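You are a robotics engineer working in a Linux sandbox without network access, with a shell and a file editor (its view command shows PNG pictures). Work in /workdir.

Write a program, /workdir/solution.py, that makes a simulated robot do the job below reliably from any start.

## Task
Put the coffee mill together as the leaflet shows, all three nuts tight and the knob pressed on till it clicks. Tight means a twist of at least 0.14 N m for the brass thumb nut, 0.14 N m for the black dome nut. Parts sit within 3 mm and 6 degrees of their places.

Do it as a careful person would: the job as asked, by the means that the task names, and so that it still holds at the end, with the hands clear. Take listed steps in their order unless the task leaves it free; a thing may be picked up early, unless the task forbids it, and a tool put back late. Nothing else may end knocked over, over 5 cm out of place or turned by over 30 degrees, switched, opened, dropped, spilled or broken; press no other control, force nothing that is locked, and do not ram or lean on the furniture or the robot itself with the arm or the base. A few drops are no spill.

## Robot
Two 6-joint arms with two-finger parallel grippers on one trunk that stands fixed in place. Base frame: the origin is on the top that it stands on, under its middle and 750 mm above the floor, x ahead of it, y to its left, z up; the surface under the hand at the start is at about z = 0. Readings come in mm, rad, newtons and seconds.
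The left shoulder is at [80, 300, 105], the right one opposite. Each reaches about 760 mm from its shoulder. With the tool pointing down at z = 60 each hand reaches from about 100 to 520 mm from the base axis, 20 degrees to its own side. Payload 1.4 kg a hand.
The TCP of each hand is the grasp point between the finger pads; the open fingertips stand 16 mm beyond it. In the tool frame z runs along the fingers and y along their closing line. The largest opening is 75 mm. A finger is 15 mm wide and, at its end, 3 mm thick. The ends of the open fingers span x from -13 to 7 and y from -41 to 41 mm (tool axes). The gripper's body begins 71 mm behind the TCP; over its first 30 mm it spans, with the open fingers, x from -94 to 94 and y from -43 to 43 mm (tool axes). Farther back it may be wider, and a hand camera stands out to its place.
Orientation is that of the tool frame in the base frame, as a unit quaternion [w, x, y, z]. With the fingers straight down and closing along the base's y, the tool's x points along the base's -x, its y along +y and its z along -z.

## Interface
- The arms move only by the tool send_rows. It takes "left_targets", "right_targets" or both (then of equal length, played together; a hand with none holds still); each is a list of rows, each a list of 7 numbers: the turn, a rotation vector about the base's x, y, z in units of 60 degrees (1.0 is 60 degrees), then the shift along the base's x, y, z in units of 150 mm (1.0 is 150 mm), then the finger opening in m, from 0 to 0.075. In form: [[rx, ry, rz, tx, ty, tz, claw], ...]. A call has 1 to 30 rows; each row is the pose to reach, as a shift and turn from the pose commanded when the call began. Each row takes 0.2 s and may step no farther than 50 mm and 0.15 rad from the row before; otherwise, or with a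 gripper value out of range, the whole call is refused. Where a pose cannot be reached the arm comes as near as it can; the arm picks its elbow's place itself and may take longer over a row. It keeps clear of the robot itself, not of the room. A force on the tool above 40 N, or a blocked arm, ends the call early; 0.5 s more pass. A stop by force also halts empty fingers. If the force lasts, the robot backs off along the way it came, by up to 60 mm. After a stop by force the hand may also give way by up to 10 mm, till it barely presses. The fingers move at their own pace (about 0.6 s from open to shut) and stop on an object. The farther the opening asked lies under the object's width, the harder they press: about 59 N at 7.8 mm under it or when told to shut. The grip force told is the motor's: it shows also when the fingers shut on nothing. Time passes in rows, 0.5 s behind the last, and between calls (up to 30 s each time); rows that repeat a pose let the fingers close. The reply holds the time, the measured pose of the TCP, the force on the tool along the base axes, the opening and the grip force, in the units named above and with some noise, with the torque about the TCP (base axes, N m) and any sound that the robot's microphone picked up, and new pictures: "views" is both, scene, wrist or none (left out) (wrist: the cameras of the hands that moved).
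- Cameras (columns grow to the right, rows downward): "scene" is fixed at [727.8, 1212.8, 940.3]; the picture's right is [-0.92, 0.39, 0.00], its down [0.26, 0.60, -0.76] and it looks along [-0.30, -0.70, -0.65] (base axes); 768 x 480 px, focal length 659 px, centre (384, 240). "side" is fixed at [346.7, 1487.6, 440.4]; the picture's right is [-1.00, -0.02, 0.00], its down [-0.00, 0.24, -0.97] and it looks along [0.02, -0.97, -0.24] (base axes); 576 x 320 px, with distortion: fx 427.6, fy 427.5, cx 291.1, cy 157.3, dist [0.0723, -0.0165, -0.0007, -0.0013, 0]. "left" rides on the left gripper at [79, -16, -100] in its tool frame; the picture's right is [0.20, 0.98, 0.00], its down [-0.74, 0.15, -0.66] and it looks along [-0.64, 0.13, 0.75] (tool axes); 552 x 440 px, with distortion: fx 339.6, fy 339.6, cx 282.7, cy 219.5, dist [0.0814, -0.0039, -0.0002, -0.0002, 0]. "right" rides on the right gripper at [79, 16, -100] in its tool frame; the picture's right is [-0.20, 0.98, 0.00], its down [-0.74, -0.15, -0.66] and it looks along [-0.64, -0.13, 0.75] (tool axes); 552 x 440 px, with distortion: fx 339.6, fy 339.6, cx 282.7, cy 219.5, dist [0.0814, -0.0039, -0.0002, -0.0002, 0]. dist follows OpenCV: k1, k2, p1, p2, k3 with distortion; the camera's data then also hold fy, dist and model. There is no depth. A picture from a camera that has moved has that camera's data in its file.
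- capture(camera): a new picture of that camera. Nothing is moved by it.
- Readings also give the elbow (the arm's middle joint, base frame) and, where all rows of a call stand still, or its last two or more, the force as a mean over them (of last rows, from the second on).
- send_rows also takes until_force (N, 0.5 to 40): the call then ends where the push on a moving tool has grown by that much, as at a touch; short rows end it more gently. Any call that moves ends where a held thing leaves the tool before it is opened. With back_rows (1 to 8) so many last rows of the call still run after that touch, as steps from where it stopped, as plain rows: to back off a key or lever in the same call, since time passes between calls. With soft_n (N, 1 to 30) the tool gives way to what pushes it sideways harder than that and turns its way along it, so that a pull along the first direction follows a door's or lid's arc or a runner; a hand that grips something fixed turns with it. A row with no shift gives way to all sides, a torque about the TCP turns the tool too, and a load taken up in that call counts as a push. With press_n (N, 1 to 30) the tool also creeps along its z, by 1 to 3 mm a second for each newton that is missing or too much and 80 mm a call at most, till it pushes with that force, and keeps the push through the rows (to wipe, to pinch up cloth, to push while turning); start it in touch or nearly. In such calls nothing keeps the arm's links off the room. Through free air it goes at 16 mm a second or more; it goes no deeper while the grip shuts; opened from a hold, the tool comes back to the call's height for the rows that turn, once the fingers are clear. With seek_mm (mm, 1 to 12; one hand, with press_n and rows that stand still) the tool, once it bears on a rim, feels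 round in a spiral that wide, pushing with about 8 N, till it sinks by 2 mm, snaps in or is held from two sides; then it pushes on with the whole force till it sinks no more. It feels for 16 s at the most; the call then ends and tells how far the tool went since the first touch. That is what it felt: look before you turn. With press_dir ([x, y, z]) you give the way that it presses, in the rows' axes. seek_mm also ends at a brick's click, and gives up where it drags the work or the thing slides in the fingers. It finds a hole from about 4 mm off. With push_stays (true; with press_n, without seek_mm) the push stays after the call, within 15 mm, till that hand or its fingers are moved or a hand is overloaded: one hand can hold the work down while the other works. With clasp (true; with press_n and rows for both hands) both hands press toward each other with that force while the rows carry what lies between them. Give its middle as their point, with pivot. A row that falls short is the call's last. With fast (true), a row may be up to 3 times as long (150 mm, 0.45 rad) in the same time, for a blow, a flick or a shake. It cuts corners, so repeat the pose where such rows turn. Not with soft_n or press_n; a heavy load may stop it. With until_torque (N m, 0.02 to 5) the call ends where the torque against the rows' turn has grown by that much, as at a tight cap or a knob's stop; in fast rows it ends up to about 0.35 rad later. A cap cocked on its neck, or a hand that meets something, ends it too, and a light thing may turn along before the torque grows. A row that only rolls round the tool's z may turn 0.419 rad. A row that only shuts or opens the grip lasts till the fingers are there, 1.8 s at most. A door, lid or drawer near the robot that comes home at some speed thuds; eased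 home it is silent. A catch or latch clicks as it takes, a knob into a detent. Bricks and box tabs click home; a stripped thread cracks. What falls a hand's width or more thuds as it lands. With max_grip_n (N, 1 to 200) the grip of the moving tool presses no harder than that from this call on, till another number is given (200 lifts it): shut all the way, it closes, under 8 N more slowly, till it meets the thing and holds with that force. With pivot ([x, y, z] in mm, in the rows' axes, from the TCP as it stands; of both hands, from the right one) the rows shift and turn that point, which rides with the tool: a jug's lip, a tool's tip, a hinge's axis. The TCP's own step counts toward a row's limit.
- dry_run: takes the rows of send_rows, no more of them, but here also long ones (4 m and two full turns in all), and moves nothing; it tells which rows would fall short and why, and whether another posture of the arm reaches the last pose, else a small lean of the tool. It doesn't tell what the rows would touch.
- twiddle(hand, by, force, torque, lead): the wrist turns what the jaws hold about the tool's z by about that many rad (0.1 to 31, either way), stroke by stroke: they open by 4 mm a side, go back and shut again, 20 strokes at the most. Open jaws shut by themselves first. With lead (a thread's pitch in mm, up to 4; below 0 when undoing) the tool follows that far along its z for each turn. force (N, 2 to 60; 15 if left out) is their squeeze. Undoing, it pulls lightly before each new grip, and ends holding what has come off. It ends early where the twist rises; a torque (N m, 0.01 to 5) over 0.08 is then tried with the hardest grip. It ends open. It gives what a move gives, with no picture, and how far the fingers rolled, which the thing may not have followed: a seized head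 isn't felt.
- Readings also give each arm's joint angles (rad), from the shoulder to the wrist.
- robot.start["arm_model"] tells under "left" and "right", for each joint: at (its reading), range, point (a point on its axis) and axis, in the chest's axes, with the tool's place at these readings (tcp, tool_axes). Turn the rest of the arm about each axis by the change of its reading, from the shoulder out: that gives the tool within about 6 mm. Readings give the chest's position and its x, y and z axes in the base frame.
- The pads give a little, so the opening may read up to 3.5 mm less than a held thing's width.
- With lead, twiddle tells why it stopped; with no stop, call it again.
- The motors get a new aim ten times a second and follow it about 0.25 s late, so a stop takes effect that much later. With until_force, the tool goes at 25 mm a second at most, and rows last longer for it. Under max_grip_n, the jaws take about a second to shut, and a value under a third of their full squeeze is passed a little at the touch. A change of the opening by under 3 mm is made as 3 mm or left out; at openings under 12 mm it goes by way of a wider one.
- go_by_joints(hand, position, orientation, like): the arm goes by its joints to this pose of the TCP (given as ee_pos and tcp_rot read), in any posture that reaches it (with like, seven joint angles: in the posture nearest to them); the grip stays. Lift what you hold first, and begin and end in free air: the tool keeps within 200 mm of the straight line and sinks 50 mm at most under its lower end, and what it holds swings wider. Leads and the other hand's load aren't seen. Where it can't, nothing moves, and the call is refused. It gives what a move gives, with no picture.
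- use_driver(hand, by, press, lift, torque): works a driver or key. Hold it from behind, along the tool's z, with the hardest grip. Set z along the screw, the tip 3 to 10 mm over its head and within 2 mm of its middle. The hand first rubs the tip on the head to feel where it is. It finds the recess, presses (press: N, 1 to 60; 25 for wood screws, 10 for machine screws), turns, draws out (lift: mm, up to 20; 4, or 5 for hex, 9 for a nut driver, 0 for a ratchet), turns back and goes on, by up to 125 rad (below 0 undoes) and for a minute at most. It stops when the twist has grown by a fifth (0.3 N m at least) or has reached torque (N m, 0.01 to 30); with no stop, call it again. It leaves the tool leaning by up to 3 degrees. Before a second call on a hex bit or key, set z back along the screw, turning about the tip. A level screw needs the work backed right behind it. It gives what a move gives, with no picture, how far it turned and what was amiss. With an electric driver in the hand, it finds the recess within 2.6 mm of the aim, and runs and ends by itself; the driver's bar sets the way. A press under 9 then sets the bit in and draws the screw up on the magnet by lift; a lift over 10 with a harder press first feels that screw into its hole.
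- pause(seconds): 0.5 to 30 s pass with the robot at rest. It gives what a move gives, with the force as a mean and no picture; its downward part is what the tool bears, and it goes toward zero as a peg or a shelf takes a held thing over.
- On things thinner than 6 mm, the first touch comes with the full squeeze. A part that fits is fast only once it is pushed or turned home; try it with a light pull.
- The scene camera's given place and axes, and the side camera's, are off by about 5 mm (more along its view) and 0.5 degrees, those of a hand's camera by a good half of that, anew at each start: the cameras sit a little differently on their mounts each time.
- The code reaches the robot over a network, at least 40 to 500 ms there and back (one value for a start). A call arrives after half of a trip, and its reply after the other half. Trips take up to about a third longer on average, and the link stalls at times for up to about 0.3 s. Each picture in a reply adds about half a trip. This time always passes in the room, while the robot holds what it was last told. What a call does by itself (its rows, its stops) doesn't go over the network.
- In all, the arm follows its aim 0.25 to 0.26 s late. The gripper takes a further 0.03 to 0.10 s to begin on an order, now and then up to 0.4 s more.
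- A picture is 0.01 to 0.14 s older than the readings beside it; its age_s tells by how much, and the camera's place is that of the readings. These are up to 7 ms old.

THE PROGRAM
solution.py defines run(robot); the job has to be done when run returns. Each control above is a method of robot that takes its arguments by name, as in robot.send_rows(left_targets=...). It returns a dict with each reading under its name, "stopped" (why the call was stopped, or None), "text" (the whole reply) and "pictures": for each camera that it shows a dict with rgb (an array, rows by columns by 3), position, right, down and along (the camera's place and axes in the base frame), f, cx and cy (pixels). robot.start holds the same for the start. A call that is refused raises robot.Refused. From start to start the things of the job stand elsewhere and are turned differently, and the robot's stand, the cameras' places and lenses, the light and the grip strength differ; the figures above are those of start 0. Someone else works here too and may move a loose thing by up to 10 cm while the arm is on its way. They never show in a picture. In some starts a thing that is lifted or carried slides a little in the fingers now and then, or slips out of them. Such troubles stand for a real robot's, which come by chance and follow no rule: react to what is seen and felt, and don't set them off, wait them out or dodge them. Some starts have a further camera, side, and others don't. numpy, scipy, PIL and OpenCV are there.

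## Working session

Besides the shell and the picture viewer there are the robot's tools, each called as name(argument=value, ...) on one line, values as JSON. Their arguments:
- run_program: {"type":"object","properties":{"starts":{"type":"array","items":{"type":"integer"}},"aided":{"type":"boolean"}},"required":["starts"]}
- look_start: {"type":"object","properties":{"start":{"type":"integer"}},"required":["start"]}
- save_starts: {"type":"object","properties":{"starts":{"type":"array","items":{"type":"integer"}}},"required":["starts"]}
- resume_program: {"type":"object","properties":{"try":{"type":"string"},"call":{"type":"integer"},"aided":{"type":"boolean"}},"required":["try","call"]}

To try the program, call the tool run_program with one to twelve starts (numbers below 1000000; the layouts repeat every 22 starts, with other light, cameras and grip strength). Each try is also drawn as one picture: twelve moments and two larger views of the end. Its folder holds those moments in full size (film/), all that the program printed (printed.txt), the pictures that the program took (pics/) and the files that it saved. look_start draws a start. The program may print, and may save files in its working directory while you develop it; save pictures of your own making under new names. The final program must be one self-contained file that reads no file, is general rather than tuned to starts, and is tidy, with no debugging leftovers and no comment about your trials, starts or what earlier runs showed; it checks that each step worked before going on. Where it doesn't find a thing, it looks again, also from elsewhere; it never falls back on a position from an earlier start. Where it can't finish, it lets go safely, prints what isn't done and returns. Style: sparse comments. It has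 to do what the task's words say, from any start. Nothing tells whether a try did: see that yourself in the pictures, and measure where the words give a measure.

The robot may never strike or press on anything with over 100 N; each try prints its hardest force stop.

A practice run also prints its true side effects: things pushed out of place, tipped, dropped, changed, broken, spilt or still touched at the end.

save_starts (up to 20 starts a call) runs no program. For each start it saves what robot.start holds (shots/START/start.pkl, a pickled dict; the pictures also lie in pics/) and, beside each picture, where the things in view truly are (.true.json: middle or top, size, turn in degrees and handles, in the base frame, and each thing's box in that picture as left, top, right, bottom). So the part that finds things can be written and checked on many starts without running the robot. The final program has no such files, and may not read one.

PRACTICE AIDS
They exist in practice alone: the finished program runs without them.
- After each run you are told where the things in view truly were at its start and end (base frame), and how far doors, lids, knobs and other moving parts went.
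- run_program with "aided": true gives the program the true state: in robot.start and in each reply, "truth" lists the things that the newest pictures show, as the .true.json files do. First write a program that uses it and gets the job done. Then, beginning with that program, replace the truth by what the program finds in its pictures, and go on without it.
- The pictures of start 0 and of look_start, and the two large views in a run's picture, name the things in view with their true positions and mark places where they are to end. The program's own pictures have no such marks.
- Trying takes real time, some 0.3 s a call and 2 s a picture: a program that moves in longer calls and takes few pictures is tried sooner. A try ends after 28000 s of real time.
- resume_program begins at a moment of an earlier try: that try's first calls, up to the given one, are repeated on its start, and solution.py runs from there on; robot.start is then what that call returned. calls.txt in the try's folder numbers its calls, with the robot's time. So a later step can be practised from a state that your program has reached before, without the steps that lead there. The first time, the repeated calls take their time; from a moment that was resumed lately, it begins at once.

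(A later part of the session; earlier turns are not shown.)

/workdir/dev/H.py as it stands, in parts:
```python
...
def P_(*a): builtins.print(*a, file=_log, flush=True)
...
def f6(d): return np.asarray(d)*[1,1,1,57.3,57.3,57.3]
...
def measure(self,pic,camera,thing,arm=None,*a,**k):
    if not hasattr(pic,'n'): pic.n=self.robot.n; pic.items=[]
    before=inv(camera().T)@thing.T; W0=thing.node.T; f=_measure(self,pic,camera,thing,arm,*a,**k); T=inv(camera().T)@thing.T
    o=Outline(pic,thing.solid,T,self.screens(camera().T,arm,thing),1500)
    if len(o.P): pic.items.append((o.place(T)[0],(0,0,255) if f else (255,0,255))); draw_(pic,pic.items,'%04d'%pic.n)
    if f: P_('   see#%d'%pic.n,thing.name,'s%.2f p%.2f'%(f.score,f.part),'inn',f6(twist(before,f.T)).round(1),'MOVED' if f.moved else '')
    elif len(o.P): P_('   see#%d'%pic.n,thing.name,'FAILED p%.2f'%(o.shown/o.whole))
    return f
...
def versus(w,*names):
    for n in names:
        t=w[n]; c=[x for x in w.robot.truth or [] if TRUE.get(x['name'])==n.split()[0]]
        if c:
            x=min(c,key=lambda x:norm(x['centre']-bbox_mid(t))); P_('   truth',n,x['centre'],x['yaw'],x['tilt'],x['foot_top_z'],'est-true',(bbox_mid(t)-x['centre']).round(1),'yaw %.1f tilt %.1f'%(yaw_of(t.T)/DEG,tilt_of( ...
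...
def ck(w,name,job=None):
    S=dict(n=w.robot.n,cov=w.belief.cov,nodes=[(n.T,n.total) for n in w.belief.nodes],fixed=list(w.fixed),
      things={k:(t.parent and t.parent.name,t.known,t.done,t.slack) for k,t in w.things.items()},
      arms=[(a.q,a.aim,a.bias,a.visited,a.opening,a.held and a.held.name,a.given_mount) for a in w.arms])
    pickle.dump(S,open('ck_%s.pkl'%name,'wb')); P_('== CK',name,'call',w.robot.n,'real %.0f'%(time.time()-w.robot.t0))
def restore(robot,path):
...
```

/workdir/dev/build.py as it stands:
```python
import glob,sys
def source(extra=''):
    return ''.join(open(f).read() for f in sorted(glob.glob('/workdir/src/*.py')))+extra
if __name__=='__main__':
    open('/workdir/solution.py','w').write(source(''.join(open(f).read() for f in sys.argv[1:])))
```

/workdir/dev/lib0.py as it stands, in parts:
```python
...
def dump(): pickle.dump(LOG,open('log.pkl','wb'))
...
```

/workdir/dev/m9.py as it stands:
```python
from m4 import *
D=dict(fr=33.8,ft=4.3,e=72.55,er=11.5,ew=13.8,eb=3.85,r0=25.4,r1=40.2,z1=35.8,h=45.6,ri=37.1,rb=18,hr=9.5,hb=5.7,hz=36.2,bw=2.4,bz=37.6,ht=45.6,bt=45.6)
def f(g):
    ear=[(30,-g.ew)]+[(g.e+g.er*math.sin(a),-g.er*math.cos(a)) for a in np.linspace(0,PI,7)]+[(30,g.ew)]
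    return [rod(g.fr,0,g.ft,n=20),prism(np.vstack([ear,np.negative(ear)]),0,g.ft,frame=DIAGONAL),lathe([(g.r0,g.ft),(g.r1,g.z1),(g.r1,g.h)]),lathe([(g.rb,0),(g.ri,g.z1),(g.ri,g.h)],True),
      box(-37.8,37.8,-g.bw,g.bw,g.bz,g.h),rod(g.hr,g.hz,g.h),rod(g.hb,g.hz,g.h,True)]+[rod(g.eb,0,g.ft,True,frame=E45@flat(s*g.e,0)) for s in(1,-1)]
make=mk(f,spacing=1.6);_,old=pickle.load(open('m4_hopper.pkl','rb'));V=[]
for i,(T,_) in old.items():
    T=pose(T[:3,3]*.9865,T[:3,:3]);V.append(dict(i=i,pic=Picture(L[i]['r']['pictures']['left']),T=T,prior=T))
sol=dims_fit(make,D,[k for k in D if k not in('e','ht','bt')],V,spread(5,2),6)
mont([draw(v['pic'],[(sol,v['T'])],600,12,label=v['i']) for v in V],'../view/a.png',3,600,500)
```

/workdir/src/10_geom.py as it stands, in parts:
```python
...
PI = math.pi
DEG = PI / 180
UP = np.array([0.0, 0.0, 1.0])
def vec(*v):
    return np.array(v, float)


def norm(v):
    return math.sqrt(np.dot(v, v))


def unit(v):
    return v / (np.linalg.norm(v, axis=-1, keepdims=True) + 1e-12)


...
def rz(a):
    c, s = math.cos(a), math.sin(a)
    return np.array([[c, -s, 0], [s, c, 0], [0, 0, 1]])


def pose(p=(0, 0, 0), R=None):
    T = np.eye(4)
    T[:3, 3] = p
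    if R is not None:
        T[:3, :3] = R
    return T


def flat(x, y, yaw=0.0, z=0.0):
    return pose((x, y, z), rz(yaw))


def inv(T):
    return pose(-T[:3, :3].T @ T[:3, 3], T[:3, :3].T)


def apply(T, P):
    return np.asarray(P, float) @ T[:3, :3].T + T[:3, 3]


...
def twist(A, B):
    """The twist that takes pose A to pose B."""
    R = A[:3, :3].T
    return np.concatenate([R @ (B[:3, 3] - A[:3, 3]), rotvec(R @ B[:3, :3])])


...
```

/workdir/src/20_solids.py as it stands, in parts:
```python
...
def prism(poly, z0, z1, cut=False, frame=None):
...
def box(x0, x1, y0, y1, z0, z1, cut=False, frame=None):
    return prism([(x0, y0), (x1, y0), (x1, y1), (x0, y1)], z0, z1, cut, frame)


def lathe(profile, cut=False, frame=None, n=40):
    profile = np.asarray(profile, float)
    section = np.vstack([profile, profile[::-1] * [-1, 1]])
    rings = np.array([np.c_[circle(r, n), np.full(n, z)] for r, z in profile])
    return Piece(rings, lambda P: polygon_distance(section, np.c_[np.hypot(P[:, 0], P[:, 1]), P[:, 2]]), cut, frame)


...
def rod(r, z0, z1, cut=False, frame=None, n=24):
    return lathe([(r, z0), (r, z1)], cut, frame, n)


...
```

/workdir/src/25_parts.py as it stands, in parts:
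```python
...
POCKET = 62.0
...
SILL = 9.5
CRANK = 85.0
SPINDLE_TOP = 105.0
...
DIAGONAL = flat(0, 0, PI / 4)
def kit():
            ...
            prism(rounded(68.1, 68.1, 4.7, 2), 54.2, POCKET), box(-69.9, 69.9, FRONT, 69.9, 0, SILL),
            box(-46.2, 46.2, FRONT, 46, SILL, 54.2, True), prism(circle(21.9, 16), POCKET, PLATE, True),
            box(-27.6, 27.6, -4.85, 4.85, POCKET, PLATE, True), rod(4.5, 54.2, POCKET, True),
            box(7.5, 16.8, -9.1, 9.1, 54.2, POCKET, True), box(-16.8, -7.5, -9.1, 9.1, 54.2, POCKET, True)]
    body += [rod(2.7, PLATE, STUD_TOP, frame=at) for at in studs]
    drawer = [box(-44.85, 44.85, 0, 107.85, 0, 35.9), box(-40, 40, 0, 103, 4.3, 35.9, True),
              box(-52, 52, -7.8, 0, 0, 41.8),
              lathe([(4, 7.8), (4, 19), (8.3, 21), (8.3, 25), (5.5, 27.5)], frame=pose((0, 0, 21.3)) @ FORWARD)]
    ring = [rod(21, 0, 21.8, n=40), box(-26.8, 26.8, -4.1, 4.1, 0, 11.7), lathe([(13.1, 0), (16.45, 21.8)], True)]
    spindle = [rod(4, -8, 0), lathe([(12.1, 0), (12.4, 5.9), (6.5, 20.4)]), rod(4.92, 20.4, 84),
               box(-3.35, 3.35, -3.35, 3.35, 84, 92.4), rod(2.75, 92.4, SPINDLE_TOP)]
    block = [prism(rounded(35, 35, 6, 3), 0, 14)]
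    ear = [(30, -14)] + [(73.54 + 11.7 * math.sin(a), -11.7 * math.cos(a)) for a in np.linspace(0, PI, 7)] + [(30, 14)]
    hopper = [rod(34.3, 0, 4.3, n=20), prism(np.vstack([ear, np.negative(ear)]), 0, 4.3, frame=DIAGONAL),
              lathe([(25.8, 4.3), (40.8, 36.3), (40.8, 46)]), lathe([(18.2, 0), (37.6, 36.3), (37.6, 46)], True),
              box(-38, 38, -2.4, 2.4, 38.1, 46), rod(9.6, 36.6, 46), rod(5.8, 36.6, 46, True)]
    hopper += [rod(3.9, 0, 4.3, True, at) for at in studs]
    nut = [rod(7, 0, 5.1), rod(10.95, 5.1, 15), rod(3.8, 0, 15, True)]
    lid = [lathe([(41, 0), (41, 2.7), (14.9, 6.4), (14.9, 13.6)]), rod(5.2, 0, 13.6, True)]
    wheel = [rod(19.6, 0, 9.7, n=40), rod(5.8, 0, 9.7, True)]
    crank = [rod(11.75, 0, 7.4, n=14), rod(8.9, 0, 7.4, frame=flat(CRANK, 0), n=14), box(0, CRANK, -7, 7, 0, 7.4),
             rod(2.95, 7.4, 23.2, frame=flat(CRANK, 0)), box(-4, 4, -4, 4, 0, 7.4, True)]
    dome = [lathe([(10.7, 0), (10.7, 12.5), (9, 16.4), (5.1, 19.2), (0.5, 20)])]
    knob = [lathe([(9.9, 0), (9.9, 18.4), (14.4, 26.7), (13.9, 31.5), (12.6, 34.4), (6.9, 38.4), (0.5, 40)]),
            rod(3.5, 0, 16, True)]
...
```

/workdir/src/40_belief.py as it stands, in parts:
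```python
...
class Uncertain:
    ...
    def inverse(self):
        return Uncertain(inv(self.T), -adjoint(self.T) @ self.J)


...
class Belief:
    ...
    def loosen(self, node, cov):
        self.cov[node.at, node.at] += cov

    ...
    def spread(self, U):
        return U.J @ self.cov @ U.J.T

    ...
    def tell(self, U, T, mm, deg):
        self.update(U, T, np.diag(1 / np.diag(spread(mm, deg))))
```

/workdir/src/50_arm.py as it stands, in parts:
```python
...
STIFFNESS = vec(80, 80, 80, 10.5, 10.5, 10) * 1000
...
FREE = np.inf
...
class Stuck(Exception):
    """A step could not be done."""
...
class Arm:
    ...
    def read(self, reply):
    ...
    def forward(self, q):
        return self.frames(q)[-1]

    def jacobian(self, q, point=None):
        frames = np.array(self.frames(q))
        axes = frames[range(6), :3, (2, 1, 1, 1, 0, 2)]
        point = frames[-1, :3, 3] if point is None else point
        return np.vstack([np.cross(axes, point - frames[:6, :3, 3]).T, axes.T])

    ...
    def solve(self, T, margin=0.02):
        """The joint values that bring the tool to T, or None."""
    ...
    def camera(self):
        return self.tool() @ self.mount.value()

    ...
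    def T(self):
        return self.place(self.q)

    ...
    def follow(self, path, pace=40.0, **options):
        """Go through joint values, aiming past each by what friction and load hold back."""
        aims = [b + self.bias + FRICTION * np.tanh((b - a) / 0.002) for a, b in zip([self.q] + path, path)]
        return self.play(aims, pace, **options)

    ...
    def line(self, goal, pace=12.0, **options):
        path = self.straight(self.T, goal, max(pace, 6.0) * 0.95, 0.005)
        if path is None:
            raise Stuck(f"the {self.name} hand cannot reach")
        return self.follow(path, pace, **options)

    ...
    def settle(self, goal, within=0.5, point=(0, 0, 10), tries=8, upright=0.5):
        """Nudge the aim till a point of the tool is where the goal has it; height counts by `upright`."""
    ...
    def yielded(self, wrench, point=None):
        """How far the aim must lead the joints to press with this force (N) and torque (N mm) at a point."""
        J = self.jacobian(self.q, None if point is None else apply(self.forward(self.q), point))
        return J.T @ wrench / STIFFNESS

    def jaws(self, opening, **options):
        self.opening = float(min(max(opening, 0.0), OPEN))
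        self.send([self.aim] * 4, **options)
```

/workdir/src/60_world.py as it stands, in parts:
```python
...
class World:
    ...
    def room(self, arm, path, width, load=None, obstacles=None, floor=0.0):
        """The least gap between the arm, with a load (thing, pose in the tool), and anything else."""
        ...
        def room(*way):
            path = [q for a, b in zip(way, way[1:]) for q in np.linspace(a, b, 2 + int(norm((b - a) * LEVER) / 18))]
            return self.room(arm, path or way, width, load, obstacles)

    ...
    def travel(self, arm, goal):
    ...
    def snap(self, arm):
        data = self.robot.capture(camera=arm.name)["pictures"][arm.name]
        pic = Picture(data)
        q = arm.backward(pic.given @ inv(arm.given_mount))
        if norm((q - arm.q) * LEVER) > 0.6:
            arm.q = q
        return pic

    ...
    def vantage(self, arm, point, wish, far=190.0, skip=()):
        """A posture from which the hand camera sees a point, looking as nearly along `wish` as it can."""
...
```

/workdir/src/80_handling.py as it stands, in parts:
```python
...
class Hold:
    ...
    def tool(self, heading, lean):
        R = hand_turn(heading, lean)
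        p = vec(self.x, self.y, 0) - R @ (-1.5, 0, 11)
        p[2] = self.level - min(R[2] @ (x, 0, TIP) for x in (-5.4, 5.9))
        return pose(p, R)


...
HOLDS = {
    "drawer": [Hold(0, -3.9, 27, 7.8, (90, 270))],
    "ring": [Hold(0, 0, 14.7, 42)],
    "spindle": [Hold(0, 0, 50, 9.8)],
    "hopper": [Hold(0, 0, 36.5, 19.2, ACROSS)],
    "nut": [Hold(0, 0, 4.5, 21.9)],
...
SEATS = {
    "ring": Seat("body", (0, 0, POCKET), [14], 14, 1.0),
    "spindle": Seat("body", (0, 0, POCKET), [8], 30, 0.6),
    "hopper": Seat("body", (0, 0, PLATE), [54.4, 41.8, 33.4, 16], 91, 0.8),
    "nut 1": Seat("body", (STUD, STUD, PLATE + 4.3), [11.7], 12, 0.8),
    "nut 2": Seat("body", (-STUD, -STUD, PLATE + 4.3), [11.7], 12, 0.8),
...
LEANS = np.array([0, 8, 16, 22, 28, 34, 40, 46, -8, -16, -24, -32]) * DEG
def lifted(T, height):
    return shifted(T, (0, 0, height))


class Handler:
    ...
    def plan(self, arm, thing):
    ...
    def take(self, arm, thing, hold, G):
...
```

View /workdir/view/a.png

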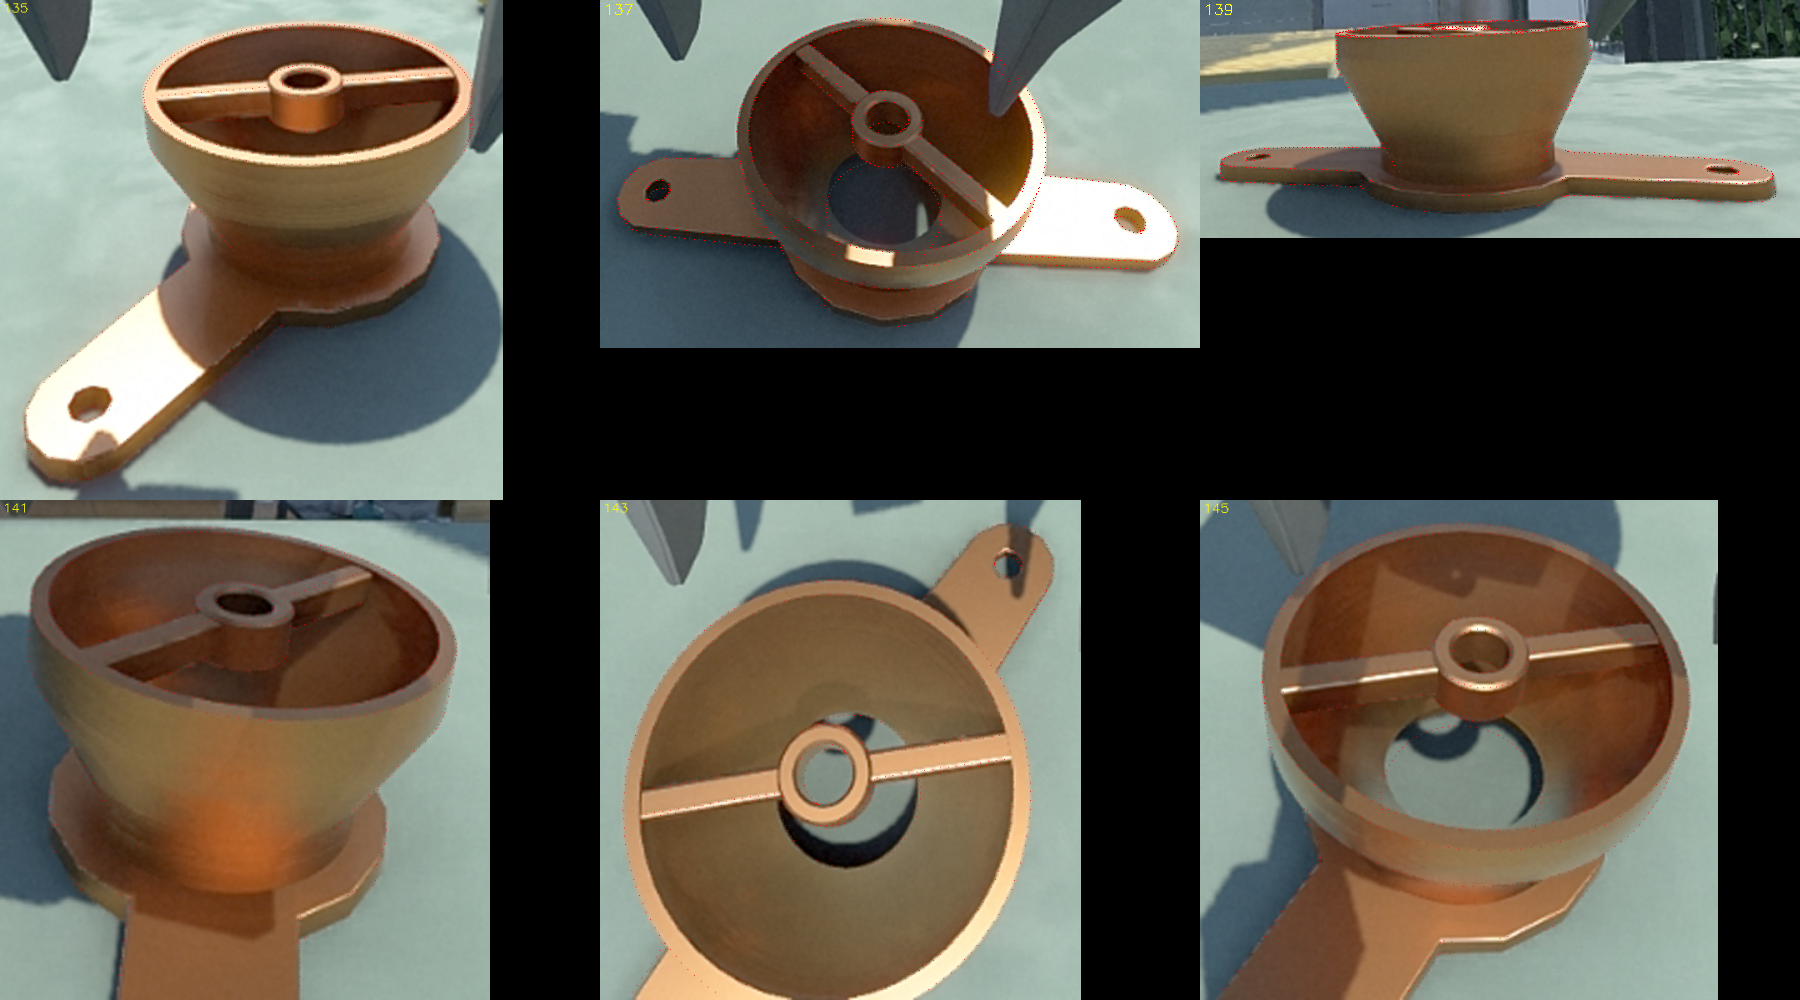

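```bash
cd /workdir/dev && sed -i 's/lathe(\[(g.r0,g.ft),(g.r1,g.z1)/lathe([(g.r0,g.ft),(g.r0,g.nz),(g.r1,g.z1)/; s/lathe(\[(g.rb,0),(g.ri,g.z1),(g.ri,g.h)\],True),/lathe([(g.rb,g.iz),(g.ri,g.z1),(g.ri,g.h)],True),rod(22,0,g.iz,True),/; s/r0=25.4/r0=25.8,nz=11,iz=8.5/; s/rb=18,/rb=17.5,/' m9.py && python m9.py
```

```text
fr=33.70(0.06) ft=4.62(0.05) er=12.20(0.05) ew=14.26(0.05) eb=3.87(0.06) r0=27.00(0.06) nz=12.22(0.19) iz=10.35(0.14) r1=40.11(0.04) z1=35.86(0.10) h=45.79(0.07) ri=36.95(0.04) rb=17.09(0.04) hr=9.42(0.04) hb=5.70(0.04) hz=36.50(0.11) bw=2.12(0.03) bz=37.70(0.09)
scores [0.7  0.73 0.81 0.72 0.85 0.74]
```

```bash
cd /workdir && python - <<'E'
p='src/25_parts.py';s=open(p).read()
a=s.index('    ear = ');b=s.index('    hopper += ')
s=s[:a]+'''    ear = [(30, -14.2)] + [(72.55 + 12.1 * math.sin(a), -12.1 * math.cos(a)) for a in np.linspace(0, PI, 7)] + [(30, 14.2)]
    hopper = [rod(33.7, 0, EAR, n=20), prism(np.vstack([ear, np.negative(ear)]), 0, EAR, frame=DIAGONAL),
              lathe([(27, EAR), (27, 12.2), (40.1, 35.9), (40.1, 45.8)]), rod(22, 0, 10.3, True),
              lathe([(17.1, 10.3), (37, 35.9), (37, 45.8)], True), box(-37.8, 37.8, -2.1, 2.1, 37.7, 45.8),
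              rod(9.4, 36.5, 45.8), rod(5.7, 36.5, 45.8, True)]
'''+s[b:]
s=s.replace('rod(3.9, 0, 4.3, True, at)','rod(3.9, 0, EAR, True, at)').replace('CRANK = 85.0','EAR = 4.5\nCRANK = 85.0')
s=s.replace('ring = [rod(21, 0, 21.8, n=40), box(-26.8, 26.8, -4.1, 4.1, 0, 11.7), lathe([(13.1, 0), (16.45, 21.8)], True)]','ring = [rod(21, 0, 21.8, n=40), box(-26.7, 26.7, -4.1, 4.1, 0, 11.7), lathe([(13.1, 0), (16.45, 21.8)], True)]')
open(p,'w').write(s)
p='src/80_handling.py';s=open(p).read()
s=s.replace('[54.4, 41.8, 33.4, 16], 91','[54.5, 41.9, 33.5, 17, 8], 91').replace('PLATE + 4.3), [11.7], 12','PLATE + EAR), [12.5], 13')
s+='''

SPOTS = np.array([(x, y) for x in np.arange(-4, 4.1, 0.25) for y in np.arange(-4, 4.1, 0.25)])


class Fitting:
    """A held part on its way down to its seat. Heights and offsets count from the seat."""

    def __init__(self, world, arm, thing, seat, goal):
        self.world, self.arm, self.thing, self.seat, self.goal = world, arm, thing, seat, goal
        self.parent, self.spot = world[seat.parent], np.zeros(2)

    def offset(self):
        return twist(self.parent.T @ self.goal, self.thing.T)

    def tool_at(self, height, spot=None, turn=0.0):
        x, y = self.spot if spot is None else spot
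        return self.parent.T @ self.goal @ flat(x, y, turn, height) @ inv(self.thing.node.T)

    def joints(self, height, spot=None, turn=0.0):
        q = self.arm.solve(self.tool_at(height, spot, turn), 0.005)
        if q is None:
            raise Stuck(f"the {self.thing.name} cannot be brought over its place")
        return q

    def push(self, force):
        return self.arm.yielded(np.r_[-force * (self.parent.T @ self.goal)[:3, 2], 0, 0, 0], self.thing.node.T[:3, 3])

    def look(self):
        mill = [t for t in self.world.things.values() if t.done]
        return self.world.look(self.arm, self.world["body"], *mill)

    def touched(self, height):
        U = (self.parent.tool() @ self.goal).inverse() @ self.thing.tool()
        self.world.belief.tell(U, pose(U.T[:3, 3] * (1, 1, 0) + height * UP, U.T[:3, :3]), (FREE, FREE, 0.35), FREE)

    def sink(self, height):
        """Lower the part to a height and bear on it lightly. Gives the height that it comes to."""
        now = self.offset()[2]
        path = [self.joints(h) for h in np.linspace(now, height, 2 + int(abs(now - height) / 5))[1:]]
        self.arm.follow(path + [path[-1] + self.push(4)], 6)
        return self.offset()[2]

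    def peck(self, gate, tries=8):
        """Try the likeliest spots on a rim in turn till the part sinks."""
        chance = np.exp(-0.5 * np.sum(SPOTS ** 2, 1) / self.doubt ** 2)
        near = np.linalg.norm(SPOTS[:, None] - SPOTS, axis=2) < self.seat.play + 0.3
        for n in range(tries):
            chance *= 1 - 0.85 * np.exp(-(np.linalg.norm(SPOTS - self.offset()[:2], axis=1) / self.seat.play) ** 4)
            spot = SPOTS[np.argmax(near @ chance)]
            aim = spot - self.drift
            up, down, push = self.joints(gate + 2.5, aim), self.joints(gate, aim), self.push(4)
            self.arm.follow([self.joints(gate + 2.5, self.offset()[:2]), up, up, down, down + push])
            off = self.offset()
            self.drift += 0.4 * (off[:2] - spot)
            P_('    peck', gate, spot, f6(off).round(1), self.arm.force)
            if off[2] < gate - 1.5:
                self.spot = off[:2]
                return True
        return False

    def lower(self):
        seat = self.seat
        self.doubt, self.drift = 1.0, np.zeros(2)
        for gate in seat.gates:
            if self.offset()[2] > gate + 5:
                self.arm.line(self.tool_at(gate + 3), 10)
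                self.look()
            if self.offset()[2] > gate + 1:
                self.arm.settle(self.tool_at(min(gate + 3, self.offset()[2])), 0.6, self.thing.node.T[:3, 3], 3, 0.2)
            P_('   gate', gate, f6(self.offset()).round(1))
            for _ in range(4):
                h = self.sink(gate - 1.5)
                P_('   sink', f6(self.offset()).round(1), self.arm.force)
                if h < gate - 2:
                    break
                self.look()
                P_('   look', f6(self.offset()).round(1))
                self.touched(gate)
                P_('   told', f6(self.offset()).round(1))
                if self.peck(gate):
                    self.sink(gate - 3)
                    break
                self.doubt *= 1.4
            else:
                return False
        h = self.sink(0)
        P_('   home', f6(self.offset()).round(1), self.arm.force)
        return h < 2
'''
open(p,'w').write(s)
E
cat > dev/x2.py <<'E'
def views(w,a,name,t,dirs=((1,0),(0,1),(-1,0),(0,-1)),far=150):
    V=[];B=w['body']
    for x,y in dirs:
        d=B.T[:3,:3]@unit(vec(x,y,0));q=w.vantage(a,t.middle+d*10+UP*5,-d-.9*UP,far,[x for x in w.things.values() if x.done]+[B])
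        if q is None: continue
        w.travel(a,q);pic=w.snap(a);w.measure(pic,a.camera,B,a)
        V.append((dict(rgb=pic.rgb,f=pic.focal[0],cx=pic.centre[0],cy=pic.centre[1],dist=pic.dist,position=pic.given[:3,3],right=pic.given[:3,0],down=pic.given[:3,1],along=pic.given[:3,2]),inv(a.camera().T)@B.T,w.belief.spread(a.camera().inverse()@B.tool()),inv(a.camera().T)@a.T,a.width))
    pickle.dump(V,open('views_%s.pkl'%name,'wb'))
def put(w,a,H,name,taken=None):
    t=w[name];seat=SEATS[name]
    if taken is None:
        hold,G,goal=H.plan(a,t);P_('plan',name,a.solve(t.T@G),a.solve(w[seat.parent].T@goal@G))
        H.take(a,t,hold,G);P_('width',a.width,a.squeeze);versus(w,name)
    else: goal=taken;hold=HOLDS[name][0]
    F=Fitting(w,a,t,seat,goal);w.travel(a,F.joints(seat.clear+8));F.look();ok=F.lower();P_('lowered',name,ok);F.look();P_(' look',f6(F.offset()).round(1));versus(w,name)
    return F,hold
def release(w,a,F,hold,up=30):
    t=F.thing;a.follow([a.q]);a.jaws(hold.width+14);t.put(F.goal,spread((.5,.5,.2),(.4,.4,2)),F.parent,spread(.6,1));a.held=None;t.done=True
    a.line(lifted(a.T,up),8);F.look();versus(w,t.name);P_(' final',f6(F.offset()).round(1));ck(w,'put_'+t.name)
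def run(robot):
    w=restore(robot,'/workdir/runs/012_start11/ck_took_ring.pkl');a=w.left;H=Handler(w)
    w.belief.loosen(w['body'].node,spread((1.5,1.5,0),(0,0,1)));w['body'].done=True
    F,h=put(w,a,H,'ring',pose((0,0,POCKET),rz(0)));release(w,a,F,h)
    F,h=put(w,a,H,'spindle');release(w,a,F,h,10)
    F,h=put(w,a,H,'hopper');release(w,a,F,h,20)
    views(w,a,'hopper',w['hopper']);ck(w,'hopper_views')
E
python dev/build.py dev/H.py dev/x2.py
```

```text
(no output)
```

resume_program(try="012_start11", call=47, aided=true)

```text
start 11: the program ran to its end; ended at 294 s after 119 calls; force stops 0; side effects: none; picture: runs/013_start11/film.png
truly, at the start (base frame, mm): coffee mill body middle [225.0, 406.0, 47.0], turned 158.0 degrees; grounds drawer middle [280.0, 586.0, 21.0], turned 89.0 degrees; ring burr middle [304.0, 54.0, 11.0], turned 105.0 degrees; burr spindle middle [263.0, 193.0, 63.0], turned -121.0 degrees; copper hopper middle [68.0, 748.0, 23.0], turned 117.0 degrees; hopper lid middle [162.0, 23.0, 7.0], turned 65.0 degrees; grind wheel middle [80.0, 472.0, 5.0], turned -178.0 degrees; steel crank middle [370.0, 376.0, 12.0], turned -106.0 degrees; brass thumb nut middle [260.0, 717.0, 8.0], turned 145.0 degrees; brass thumb nut middle [405.0, 570.0, 8.0], turned 129.0 degrees; black dome nut middle [411.0, 129.0, 10.0], turned -140.0 degrees; crank knob middle [334.0, 792.0, 13.0], turned -171.0 degrees; ring shelf middle [341.0, -270.0, 6.0], turned -90.0 degrees; leaflet middle [561.0, 344.0, 133.0], turned -92.0 degrees; wooden pillar middle [228.0, -280.0, 60.0], turned -90.0 degrees; wooden pillar middle [228.0, -330.0, 60.0], turned -90.0 degrees
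truly, at the end (base frame, mm): coffee mill body middle [225.0, 406.0, 47.0], turned 158.0 degrees; grounds drawer middle [280.0, 586.0, 21.0], turned 89.0 degrees; ring burr middle [225.0, 406.0, 73.0], turned 157.0 degrees; burr spindle middle [225.0, 407.0, 111.0], turned -18.0 degrees; copper hopper middle [225.0, 406.0, 99.0], turned -22.0 degrees; hopper lid middle [162.0, 23.0, 7.0], turned 65.0 degrees; grind wheel middle [80.0, 472.0, 5.0], turned -178.0 degrees; steel crank middle [370.0, 376.0, 12.0], turned -106.0 degrees; brass thumb nut middle [260.0, 717.0, 8.0], turned 145.0 degrees; brass thumb nut middle [405.0, 570.0, 8.0], turned 129.0 degrees; black dome nut middle [411.0, 129.0, 10.0], turned -140.0 degrees; crank knob middle [334.0, 792.0, 13.0], turned -171.0 degrees; ring shelf middle [341.0, -270.0, 6.0], turned -90.0 degrees; wooden pillar middle [228.0, -280.0, 60.0], turned -90.0 degrees; wooden pillar middle [228.0, -330.0, 60.0], turned -90.0 degrees; wooden pillar middle [228.0, -380.0, 60.0], turned -90.0 degrees
```

```bash
cd /workdir; cut -c1-170 runs/013_start11/log.txt
```

```text
   see#49 ring s0.76 p0.84 inn [-0.  -0.1  0.   0.3  0.7 -0.6] 
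   see#49 body s0.74 p0.46 inn [-1.3  0.4  0.9 -0.  -0.1 -0.3] 
   gate 14 [ 0.4  0.1 17.2 -0.1 -0.1  0. ]
   sink [ 0.9  0.1 13.5 -0.3  0.1  0. ] [1.6 0.9 6.8]
   see#54 ring s0.77 p0.84 inn [ 0.4  0.7  0.7  0.7  0.3 -0.2] 
   see#54 body s0.78 p0.46 inn [1.  0.1 0.  0.1 0.  0. ] 
   look [ 0.4  0.3 13.7 -0.2  0.2 -0. ]
   told [ 0.5  0.4 13.9 -0.2  0.2 -0. ]
    peck 14 [-0.25 -0.25] [ 1.7  2.1 13.9  0.1 -0.2 -0.3] [-3.3 -0.7  2.3]
    peck 14 [-0.25 -0.25] [ 1.3  0.3 14.   0.1 -0.1  0.1] [-1.7 -1.4  4. ]
    peck 14 [-0.5  -0.25] [ 0.7 -0.1  8.6  0.3 -0.3  0. ] [-0.1 -0.1  0.1]
   home [ 0.9 -0.2  3.6 -0.4  0.2 -0.1] [ 0.1 -0.4  8.6]
lowered ring False
   see#60 ring s0.80 p0.63 inn [-0.1 -0.2 -0.2  0.   0.3 -0.2] 
   see#60 body s0.78 p0.48 inn [ 0.7  0.1  0.4  0.  -0.  -0.1] 
 look [ 0.5 -0.2  3.5 -0.4  0.3 -0.1]
   truth ring [225.0, 406.0, 77.0] 157.0 0 [65.0, 88.0] est-true [ 0.1  0.1 -0.6] yaw 157.6 tilt 0.5
   see#64 body s0.76 p0.47 inn [-0.4 -0.   0.6 -0.1 -0.3  0.2] 
   see#64 ring s0.77 p0.78 inn [-0.1 -0.4 -0.6 -0.2  0.7 -1.4] 
   truth ring [225.0, 406.0, 73.0] 157.0 0 [62.0, 84.0] est-true [ 0.5 -0.3 -0.1] yaw 156.5 tilt 0.3
 final [ 0.2 -0.  -0.  -0.1  0.3 -1.3]
== CK put_ring call 64 real 31
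plan spindle [-0.43 -0.2   2.18  0.98 -0.21 -0.6 ] [ 0.55 -0.35  2.1   1.16 -0.01  0.1 ]
   see#68 spindle s0.70 p0.97 inn [-2.4 -0.8 -0.6 -0.3  0.1  1. ] 
   see#68 block s0.94 p0.51 inn [-0.1 -0.4  0.7  0.1 -0.2  0. ] 
   see#68 dome s0.91 p1.00 inn [0.6 1.6 0.  0.  0.  0.1] 
   see#70 spindle s0.72 p1.00 inn [-0.3 -0.2  0.3  0.1 -0.1 -1.9] 
   see#74 spindle s0.74 p1.00 inn [ 0.1 -0.1  0.3  0.2 -0.1 -2.3] 
   see#82 spindle s0.66 p0.73 inn [ 1.1  2.3 -0.4  0.3 -0.1 -1.5] 
width 9.0 58.3
   truth spindle [261.0, 194.0, 105.0] -121.0 1 [49.0, 162.0] est-true [-1.  -0.5  0.4] yaw -122.9 tilt 0.7
   see#84 spindle s0.62 p0.72 inn [-0.  -0.   0.5 -0.1  0.  -0.4] 
   see#84 body s0.77 p0.32 inn [-0.9  0.2  0.9 -0.2  0.2 -0.1] 
   see#84 ring s0.69 p0.58 inn [ 0.  -0.8 -1.4 -0.4  0.2  0.4] 
   see#86 spindle s0.60 p0.62 inn [-0.3 -0.8  0.4 -1.1  0.3 -0.7] 
   see#86 body s0.80 p0.31 inn [ 0.5 -0.4  0.3 -0.  -0.1  0.3] 
   see#86 ring s0.80 p0.59 inn [ 0.2 -0.7 -0.9 -0.  -0.3 -0.5] 
   gate 8 [-0.2  0.1  9.3 -0.  -0.1 -0.1]
   sink [-1.5 -1.   2.1 -0.1  0.2 -0.1] [1.4 1.  0.3]
   home [-1.3 -0.6  0.5  0.1 -0.1  0.2] [-0.4 -0.3  6.1]
lowered spindle True
   see#92 spindle s0.62 p0.59 inn [-0.1 -0.7  0.6 -0.2 -0.   0.2] 
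   see#92 body s0.75 p0.32 inn [ 0.3 -0.  -0.1  0.  -0.   0.4] 
   see#92 ring s0.78 p0.59 inn [ 0.2 -0.5 -0.6 -0.  -0.1 -0.4] 
 look [-0.9 -0.7  0.7  0.  -0.2  0. ]
   truth spindle [225.0, 406.0, 111.0] -20.0 0 [54.0, 167.0] est-true [ 0.1 -0.8  0.2] yaw -22.1 tilt 0.1
   see#96 body s0.79 p0.29 inn [-0.4  0.2  0.6 -0.   0.1  0.1] 
   see#96 spindle s0.72 p0.87 inn [-0.4 -0.2  0.5  0.2 -0.1 -0.5] 
   see#96 ring s0.81 p0.62 inn [-0.1 -0.4 -0.6 -0.1 -0.2  0.1] 
   truth spindle [225.0, 407.0, 111.0] -20.0 0 [54.0, 167.0] est-true [ 1.  -1.5 -0.4] yaw -22.5 tilt 0.1
 final [-0.3  0.1  0.1  0.  -0.1 -0.4]
== CK put_spindle call 96 real 82
plan hopper [1.45 0.57 1.37 1.   0.4  1.06] [ 0.66 -0.53  2.23  1.05 -0.27 -0.47]
   see#99 hopper s0.75 p0.59 inn [ 0.4 -2.   2.5 -0.1 -0.3  0.2] 
   see#101 hopper s0.72 p0.64 inn [-0.3 -0.1 -0.2 -0.1  0.2  0.3] 
   see#104 hopper s0.68 p0.67 inn [-0.2  0.1  0.2 -0.1  0.1 -0.3] 
   see#111 hopper s0.71 p0.60 inn [-0.2 -0.1  0.7 -0.  -0.   0. ] 
width 17.3 57.7
   truth hopper [69.0, 745.0, 60.0] 117.0 1 [35.0, 84.0] est-true [-0.4  0.5 -0.1] yaw 117.1 tilt 1.1
   see#113 hopper s0.72 p0.61 inn [-0.1  0.   0.1  0.   0.   0.3] 
   see#113 body FAILED p0.04
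   see#113 ring FAILED p0.04
   see#115 hopper s0.71 p0.60 inn [-0.   0.   0.   0.  -0.   0.3] 
   see#115 body FAILED p0.08
   see#115 spindle FAILED p0.17
   see#115 ring s0.76 p0.17 inn [ 0.2 -1.  -0.4 -0.8 -0.9  0.1] 
   gate 54.5 [ 0.5  0.3 56.2 -0.2  0.   0.1]
   sink [-8.1 -7.8 44.6 -2.4  2.1  0.1] [-0.7  0.2 -0.2]
   gate 41.9 [-1.2 -1.9 43.6 -0.5  0.2  0.4]
   sink [-0.8  0.1 43.3  0.3 -0.2 -0.1] [ 0.8 -0.4  5.4]
   see#124 hopper s0.63 p0.60 inn [ 1.5  1.4  0.4  2.3 -2.5 -3.2] MOVED
   see#124 body FAILED p0.10
   see#124 spindle FAILED p0.26
   see#124 ring s0.63 p0.12 inn [ 1.   1.4 -1.9 -1.8  1.  -2.4] MOVED
   look [-0.1  1.1 41.1  2.2 -2.5 -3.2]
   told [-0.5  0.8 41.8  2.2 -2.5 -3.2]
    peck 41.9 [ 0.25 -0.25] [-8.1 -8.5 33.  -2.4  2.2  0.2] [ 0.9 -0.8 -0.8]
   gate 33.5 [-8.6 -7.8 35.7  0.2  0.1  0.2]
   sink [ -9.7 -10.3  28.5  -0.4   0.5  -0.3] [1.4 2.  1.9]
   see#132 hopper s0.61 p0.60 inn [ 0.1 -0.  -0.  -0.  -0.3 -0.1] 
   see#132 body s0.83 p0.19 inn [-0.   0.4  1.9  0.3 -0.1 -0.2] 
   see#132 spindle FAILED p0.41
   gate 17 [-7.8 -7.9 19.4  0.1  0.1 -0.1]
   sink [-8.2 -7.6 18.4  0.3  0.   0. ] [1.1 0.1 6.1]
   see#137 hopper s0.61 p0.59 inn [ 0.2 -0.1 -0.3 -0.3  0.   2.5] MOVED
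   see#137 body s0.80 p0.18 inn [ 0.6  0.6  0.8  0.2 -0.1  0.1] 
   see#137 spindle FAILED p0.47
   look [-8.  -7.5 18.1  0.  -0.1  2.5]
   told [-7.6 -7.1 17.4  0.  -0.   2.5]
    peck 17 [0. 0.] [ 1.5  2.2 17.5 -0.2  0.2  0.1] [1.7 0.2 5. ]
    peck 17 [0. 0.] [ 1.7  1.9 17.5 -0.2  0.1  0.1] [1.  0.8 4.1]
    peck 17 [0. 0.] [ 1.1  0.  17.4 -0.3  0.4 -0.3] [1.6 1.4 5.8]
    peck 17 [-0.25  0.  ] [ 0.5  0.9 17.5 -0.2  0.2  0.1] [-0.4 -1.7  3.2]
    peck 17 [-0.5  -0.25] [ 0.7  0.9 17.5  0.   0.1 -0.1] [-0.6 -1.3  0.7]
    peck 17 [-0.5  -0.25] [-0.1  1.3 17.5 -0.   0.1 -0.1] [2.  0.6 6.2]
    peck 17 [-0.5 -0.5] [-0.7  0.5 17.5  0.   0.2 -0.1] [ 0.6 -0.8  2. ]
    peck 17 [-0.25 -0.75] [-1.2 -0.3 17.5 -0.2  0.2  0.1] [1.2 0.1 5.6]
   sink [-5.7 -4.5 17.4  0.6 -0.5  0. ] [ 0.2 -2.5  3.2]
   see#147 hopper s0.70 p0.59 inn [-0.6 -0.6  0.2 -0.5  0.5  7.2] MOVED
   see#147 body s0.76 p0.17 inn [ 0.4  0.2  0.  -0.1  0.1  0.3] 
   see#147 spindle FAILED p0.46
   see#147 ring FAILED p0.00
   look [-6.3 -4.9 17.7  0.1  0.   7.1]
   told [-6.1 -4.7 17.3  0.1  0.   7.1]
    peck 17 [0. 0.] [-0.5 -0.7 14.1 -0.6  0.8 -0.2] [1.2 0.1 0.9]
   gate 8 [-0.7 -0.4 10.7 -0.6  0.5 -0.1]
   sink [-0.9  0.2  4.9 -0.2  0.3 -0.2] [ 1.5 -0.2  1.6]
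   home [-0.2 -0.5  0.3  0.1  0.1 -0.3] [0.1 0.7 4. ]
lowered hopper True
   see#152 hopper s0.71 p0.58 inn [-0.2 -0.1  0.2  0.  -0.1  0.3] 
   see#152 body s0.82 p0.18 inn [ 0.6  0.5  0.1  0.2 -0.1 -0.2] 
   see#152 spindle s0.64 p0.58 inn [ 0.  -0.1 -0.2 -0.1  0.2  2.9] 
   see#152 ring FAILED p0.05
 look [-0.7 -0.6  0.4  0.1 -0.  -0.2]
   truth hopper [225.0, 406.0, 99.0] -22.0 0 [76.0, 122.0] est-true [ 0.2 -0.7  0.3] yaw -22.3 tilt 0.1
   see#156 body FAILED p0.11
   see#156 hopper s0.74 p0.60 inn [-0.5 -0.6  0.9  0.1 -0.1 -0.1] 
   see#156 spindle s0.61 p0.62 inn [-0.3  0.   0.1  0.1  0.2  1. ] 
   see#156 ring FAILED p0.13
   truth hopper [225.0, 406.0, 99.0] -22.0 0 [76.0, 122.0] est-true [ 1.  -0.6 -0. ] yaw -22.2 tilt 0.1
 final [-0.  -0.2  0.1  0.1 -0.1 -0.1]
== CK put_hopper call 156 real 263
   see#158 body s0.82 p0.21 inn [-0.  -1.2  0.1 -0.5  0.   0.3] 
   see#160 body s0.76 p0.19 inn [-0.2 -0.8 -0.6 -0.4  0.  -0.3] 
   see#163 body s0.81 p0.53 inn [ 1.8 -3.1  1.8 -0.8 -0.6  0.1] 
   see#166 body s0.88 p0.54 inn [ 0.3 -1.6 -0.6 -0.2  0.6 -0.1] 
== CK hopper_views call 166 real 289
```

```bash
cd /workdir && python - <<'E'
p='src/80_handling.py';s=open(p).read()
a=s.index('    def push(self, force)');b=s.index('    def look(self):')
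s=s[:a]+s[b:]
s=s.replace('''        """Lower the part to a height and bear on it lightly. Gives the height that it comes to."""''','''        """Aim the part at a height. Gives the height that it comes to."""''')
s=s.replace('self.arm.follow(path + [path[-1] + self.push(4)], 6)','self.arm.follow(path, 6)')
s=s.replace('''            up, down, push = self.joints(gate + 2.5, aim), self.joints(gate, aim), self.push(4)
            self.arm.follow([self.joints(gate + 2.5, self.offset()[:2]), up, up, down, down + push])''','''            path = [self.joints(gate + h, aim) for h in (2.5, 2.5, -1, -4.5)]
            self.arm.follow([self.joints(gate + 2.5, self.offset()[:2])] + path)''')
s=s.replace('h = self.sink(gate - 1.5)','h = self.sink(gate - 4.5)').replace('''                    self.sink(gate - 3)
''','').replace('h = self.sink(0)','h = self.sink(-4)')
s+='''
    def sweep(self, G, heights, width):
        """The longest clockwise turn (from, to) about the seat that the hand can make with this hold."""
        arm, world = self.arm, self.world
        axis, obstacles = self.parent.T @ self.goal, world.obstacles(skip=[self.thing])
        turns, good = np.arange(48) * PI / 24, []
        for turn in turns:
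            path = [arm.solve(axis @ flat(0, 0, turn, h) @ G, 0.04) for h in heights]
            good.append(all(q is not None for q in path) and world.room(arm, path, width, None, obstacles) > 1.5)
        best = (0.0, 0.0)
        for k in range(48):
            n = next((n for n in range(48) if not good[(k - n) % 48]), 48) - 1
            if n * PI / 24 > best[0] - best[1]:
                best = (turns[k], turns[k] - n * PI / 24)
        return best
'''
open(p,'w').write(s)
E
python - <<'E'
s=open('/workdir/dev/x2.py').read()
open('/workdir/dev/X.py','w').write(s[:s.index('def run(')])
E
cat > dev/x3.py <<'E'
def wrench(a,point):
    J=a.jacobian(a.q,apply(a.forward(a.q),point));return np.linalg.solve(J.T,STIFFNESS*(a.aim-a.q-a.bias))*[1,1,1,.001,.001,.001]
def run(robot):
    global VERBOSE
    w=restore(robot,'/workdir/runs/013_start11/ck_hopper_views.pkl');a=w.left;H=Handler(w)
    P_(a.lo,a.hi)
    name='nut 1';t=w[name];seat=SEATS[name]
    hold,G,goal=H.plan(a,t);H.take(a,t,hold,G);P_('width',a.width,a.squeeze);versus(w,name)
    goal=pose(seat.place);F=Fitting(w,a,t,seat,goal);G=inv(t.node.T)
    for lean in LEANS: P_(lean/DEG,np.array(F.sweep(hold.tool(0,lean),(0,13),34))/DEG)
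    hi,lo=F.sweep(G,(0,13),34);P_('sweep',hi/DEG,lo/DEG)
    F.goal=goal=pose(seat.place,rz(hi));w.travel(a,F.joints(25));F.look();a.line(F.tool_at(16),8);F.look();a.settle(F.tool_at(15),.4,t.node.T[:3,3],6,.2);F.look();P_(f6(F.offset()));versus(w,name);ck(w,'nut_over')
    VERBOSE=True
    for h in (8,4):
        F.sink(h);P_('sink',f6(F.offset()).round(1),wrench(a,t.node.T[:3,3]));F.look();P_('look',f6(F.offset()).round(1));versus(w,name)
    h=F.offset()[2]
    for k in range(1,4):
        a.follow([F.joints(h-5,None,x) for x in np.linspace((lo-hi)*(k-1)/3,(lo-hi)*k/3,7)[1:]]);P_('turn',f6(F.offset()).round(1),wrench(a,t.node.T[:3,3]));F.look();P_('look',f6(F.offset()).round(1));versus(w,name)
    h=F.offset()[2];F.sink(h) if 0 else a.follow([F.joints(h+5,None,lo-hi)]);P_('pull',f6(F.offset()).round(1),wrench(a,t.node.T[:3,3]))
    a.follow([F.joints(h-3,None,lo-hi)]);P_('back',f6(F.offset()).round(1),wrench(a,t.node.T[:3,3]));ck(w,'nut_turned')
E
python dev/build.py dev/H.py dev/X.py dev/x3.py
```

```text
(no output)
```

resume_program(try="013_start11", call=166, aided=true)

```text
start 11: the program crashed; ended at 333 s after 26 calls; force stops 0; side effects: mill nut0 is still touched; picture: runs/014_start11/film.png
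truly, at the start (base frame, mm): coffee mill body middle [225.0, 406.0, 47.0], turned 158.0 degrees; grounds drawer middle [280.0, 586.0, 21.0], turned 89.0 degrees; ring burr middle [304.0, 54.0, 11.0], turned 105.0 degrees; burr spindle middle [263.0, 193.0, 63.0], turned -121.0 degrees; copper hopper middle [68.0, 748.0, 23.0], turned 117.0 degrees; hopper lid middle [162.0, 23.0, 7.0], turned 65.0 degrees; grind wheel middle [80.0, 472.0, 5.0], turned -178.0 degrees; steel crank middle [370.0, 376.0, 12.0], turned -106.0 degrees; brass thumb nut middle [260.0, 717.0, 8.0], turned 145.0 degrees; brass thumb nut middle [405.0, 570.0, 8.0], turned 129.0 degrees; black dome nut middle [411.0, 129.0, 10.0], turned -140.0 degrees; crank knob middle [334.0, 792.0, 13.0], turned -171.0 degrees; ring shelf middle [341.0, -270.0, 6.0], turned -90.0 degrees; leaflet middle [561.0, 344.0, 133.0], turned -92.0 degrees; wooden pillar middle [228.0, -280.0, 60.0], turned -90.0 degrees; wooden pillar middle [228.0, -330.0, 60.0], turned -90.0 degrees
truly, at the end (base frame, mm): coffee mill body middle [225.0, 406.0, 47.0], turned 158.0 degrees; grounds drawer middle [280.0, 586.0, 21.0], turned 89.0 degrees; ring burr middle [225.0, 406.0, 73.0], turned 157.0 degrees; burr spindle middle [225.0, 407.0, 111.0], turned -18.0 degrees; copper hopper middle [225.0, 406.0, 99.0], turned -22.0 degrees; hopper lid middle [162.0, 23.0, 7.0], turned 65.0 degrees; grind wheel middle [80.0, 472.0, 5.0], turned -178.0 degrees; steel crank middle [370.0, 376.0, 12.0], turned -106.0 degrees; brass thumb nut middle [262.0, 715.0, 47.0], turned 137.0 degrees; brass thumb nut middle [405.0, 570.0, 8.0], turned 129.0 degrees; black dome nut middle [411.0, 129.0, 10.0], turned -140.0 degrees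; crank knob middle [334.0, 792.0, 13.0], turned -171.0 degrees; ring shelf middle [341.0, -270.0, 6.0], turned -90.0 degrees; wooden pillar middle [228.0, -280.0, 60.0], turned -90.0 degrees; wooden pillar middle [228.0, -330.0, 60.0], turned -90.0 degrees; wooden pillar middle [228.0, -380.0, 60.0], turned -90.0 degrees
Traceback (most recent call last):
  File "solution.py", line 1465, in run
    F.goal=goal=pose(seat.place,rz(hi));w.travel(a,F.joints(25));F.look();a.line(F.tool_at(16),8);F.look();a.settle(F.tool_at(15),.4,t.node.T[:3,3],6,.2);F.look();P_(f6(F.offset()));versus(w,name);ck(w,'nut_over')
                                                   ~~~~~~~~^^^^
  File "solution.py", line 1280, in joints
    raise Stuck(f"the {self.thing.name} cannot be brought over its place")
<run_path>.Stuck: the nut 1 cannot be brought over its place
```

```bash
cd /workdir; cut -c1-190 runs/014_start11/log.txt
```

```text
[-3.02 -1.54  0.03 -1.54 -1.54 -2.06] [2.58 2.06 3.05 1.54 1.54 2.06]
   see#169 nut 1 s0.69 p1.00 inn [ 0.3 -2.2 -3.5  0.3  0.1  0.9] 
   see#169 knob FAILED p0.57
   see#171 nut 1 s0.63 p1.00 inn [ 0.6 -1.3 -1.4 -0.1 -0.1  1.3] 
   see#181 nut 1 s0.65 p1.00 inn [ 0.4 -1.4 -0.4  0.3  0.1  0.8] 
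   see#192 nut 1 s0.66 p0.73 inn [ 0.6 -0.1 -1.3  1.4  0.1  0.3] 
width 19.4 58.5
   truth nut 1 [262.0, 715.0, 47.0] 137.0 2 [39.0, 54.0] est-true [-0.6  1.9 -0.4] yaw 144.9 tilt 1.0
0.0 [  7.5 -60. ]
8.0 [345. 300.]
16.0 [330.  292.5]
22.0 [322.5 255. ]
28.0 [307.5 255. ]
34.0 [300.  262.5]
40.0 [292.5 262.5]
46.0 [285.  262.5]
-8.0 [ 15.  -52.5]
-16.0 [ 22.5 -52.5]
-24.0 [ 15. -45.]
-32.0 [ 15.  -22.5]
sweep 45.0 7.499999999999997
```

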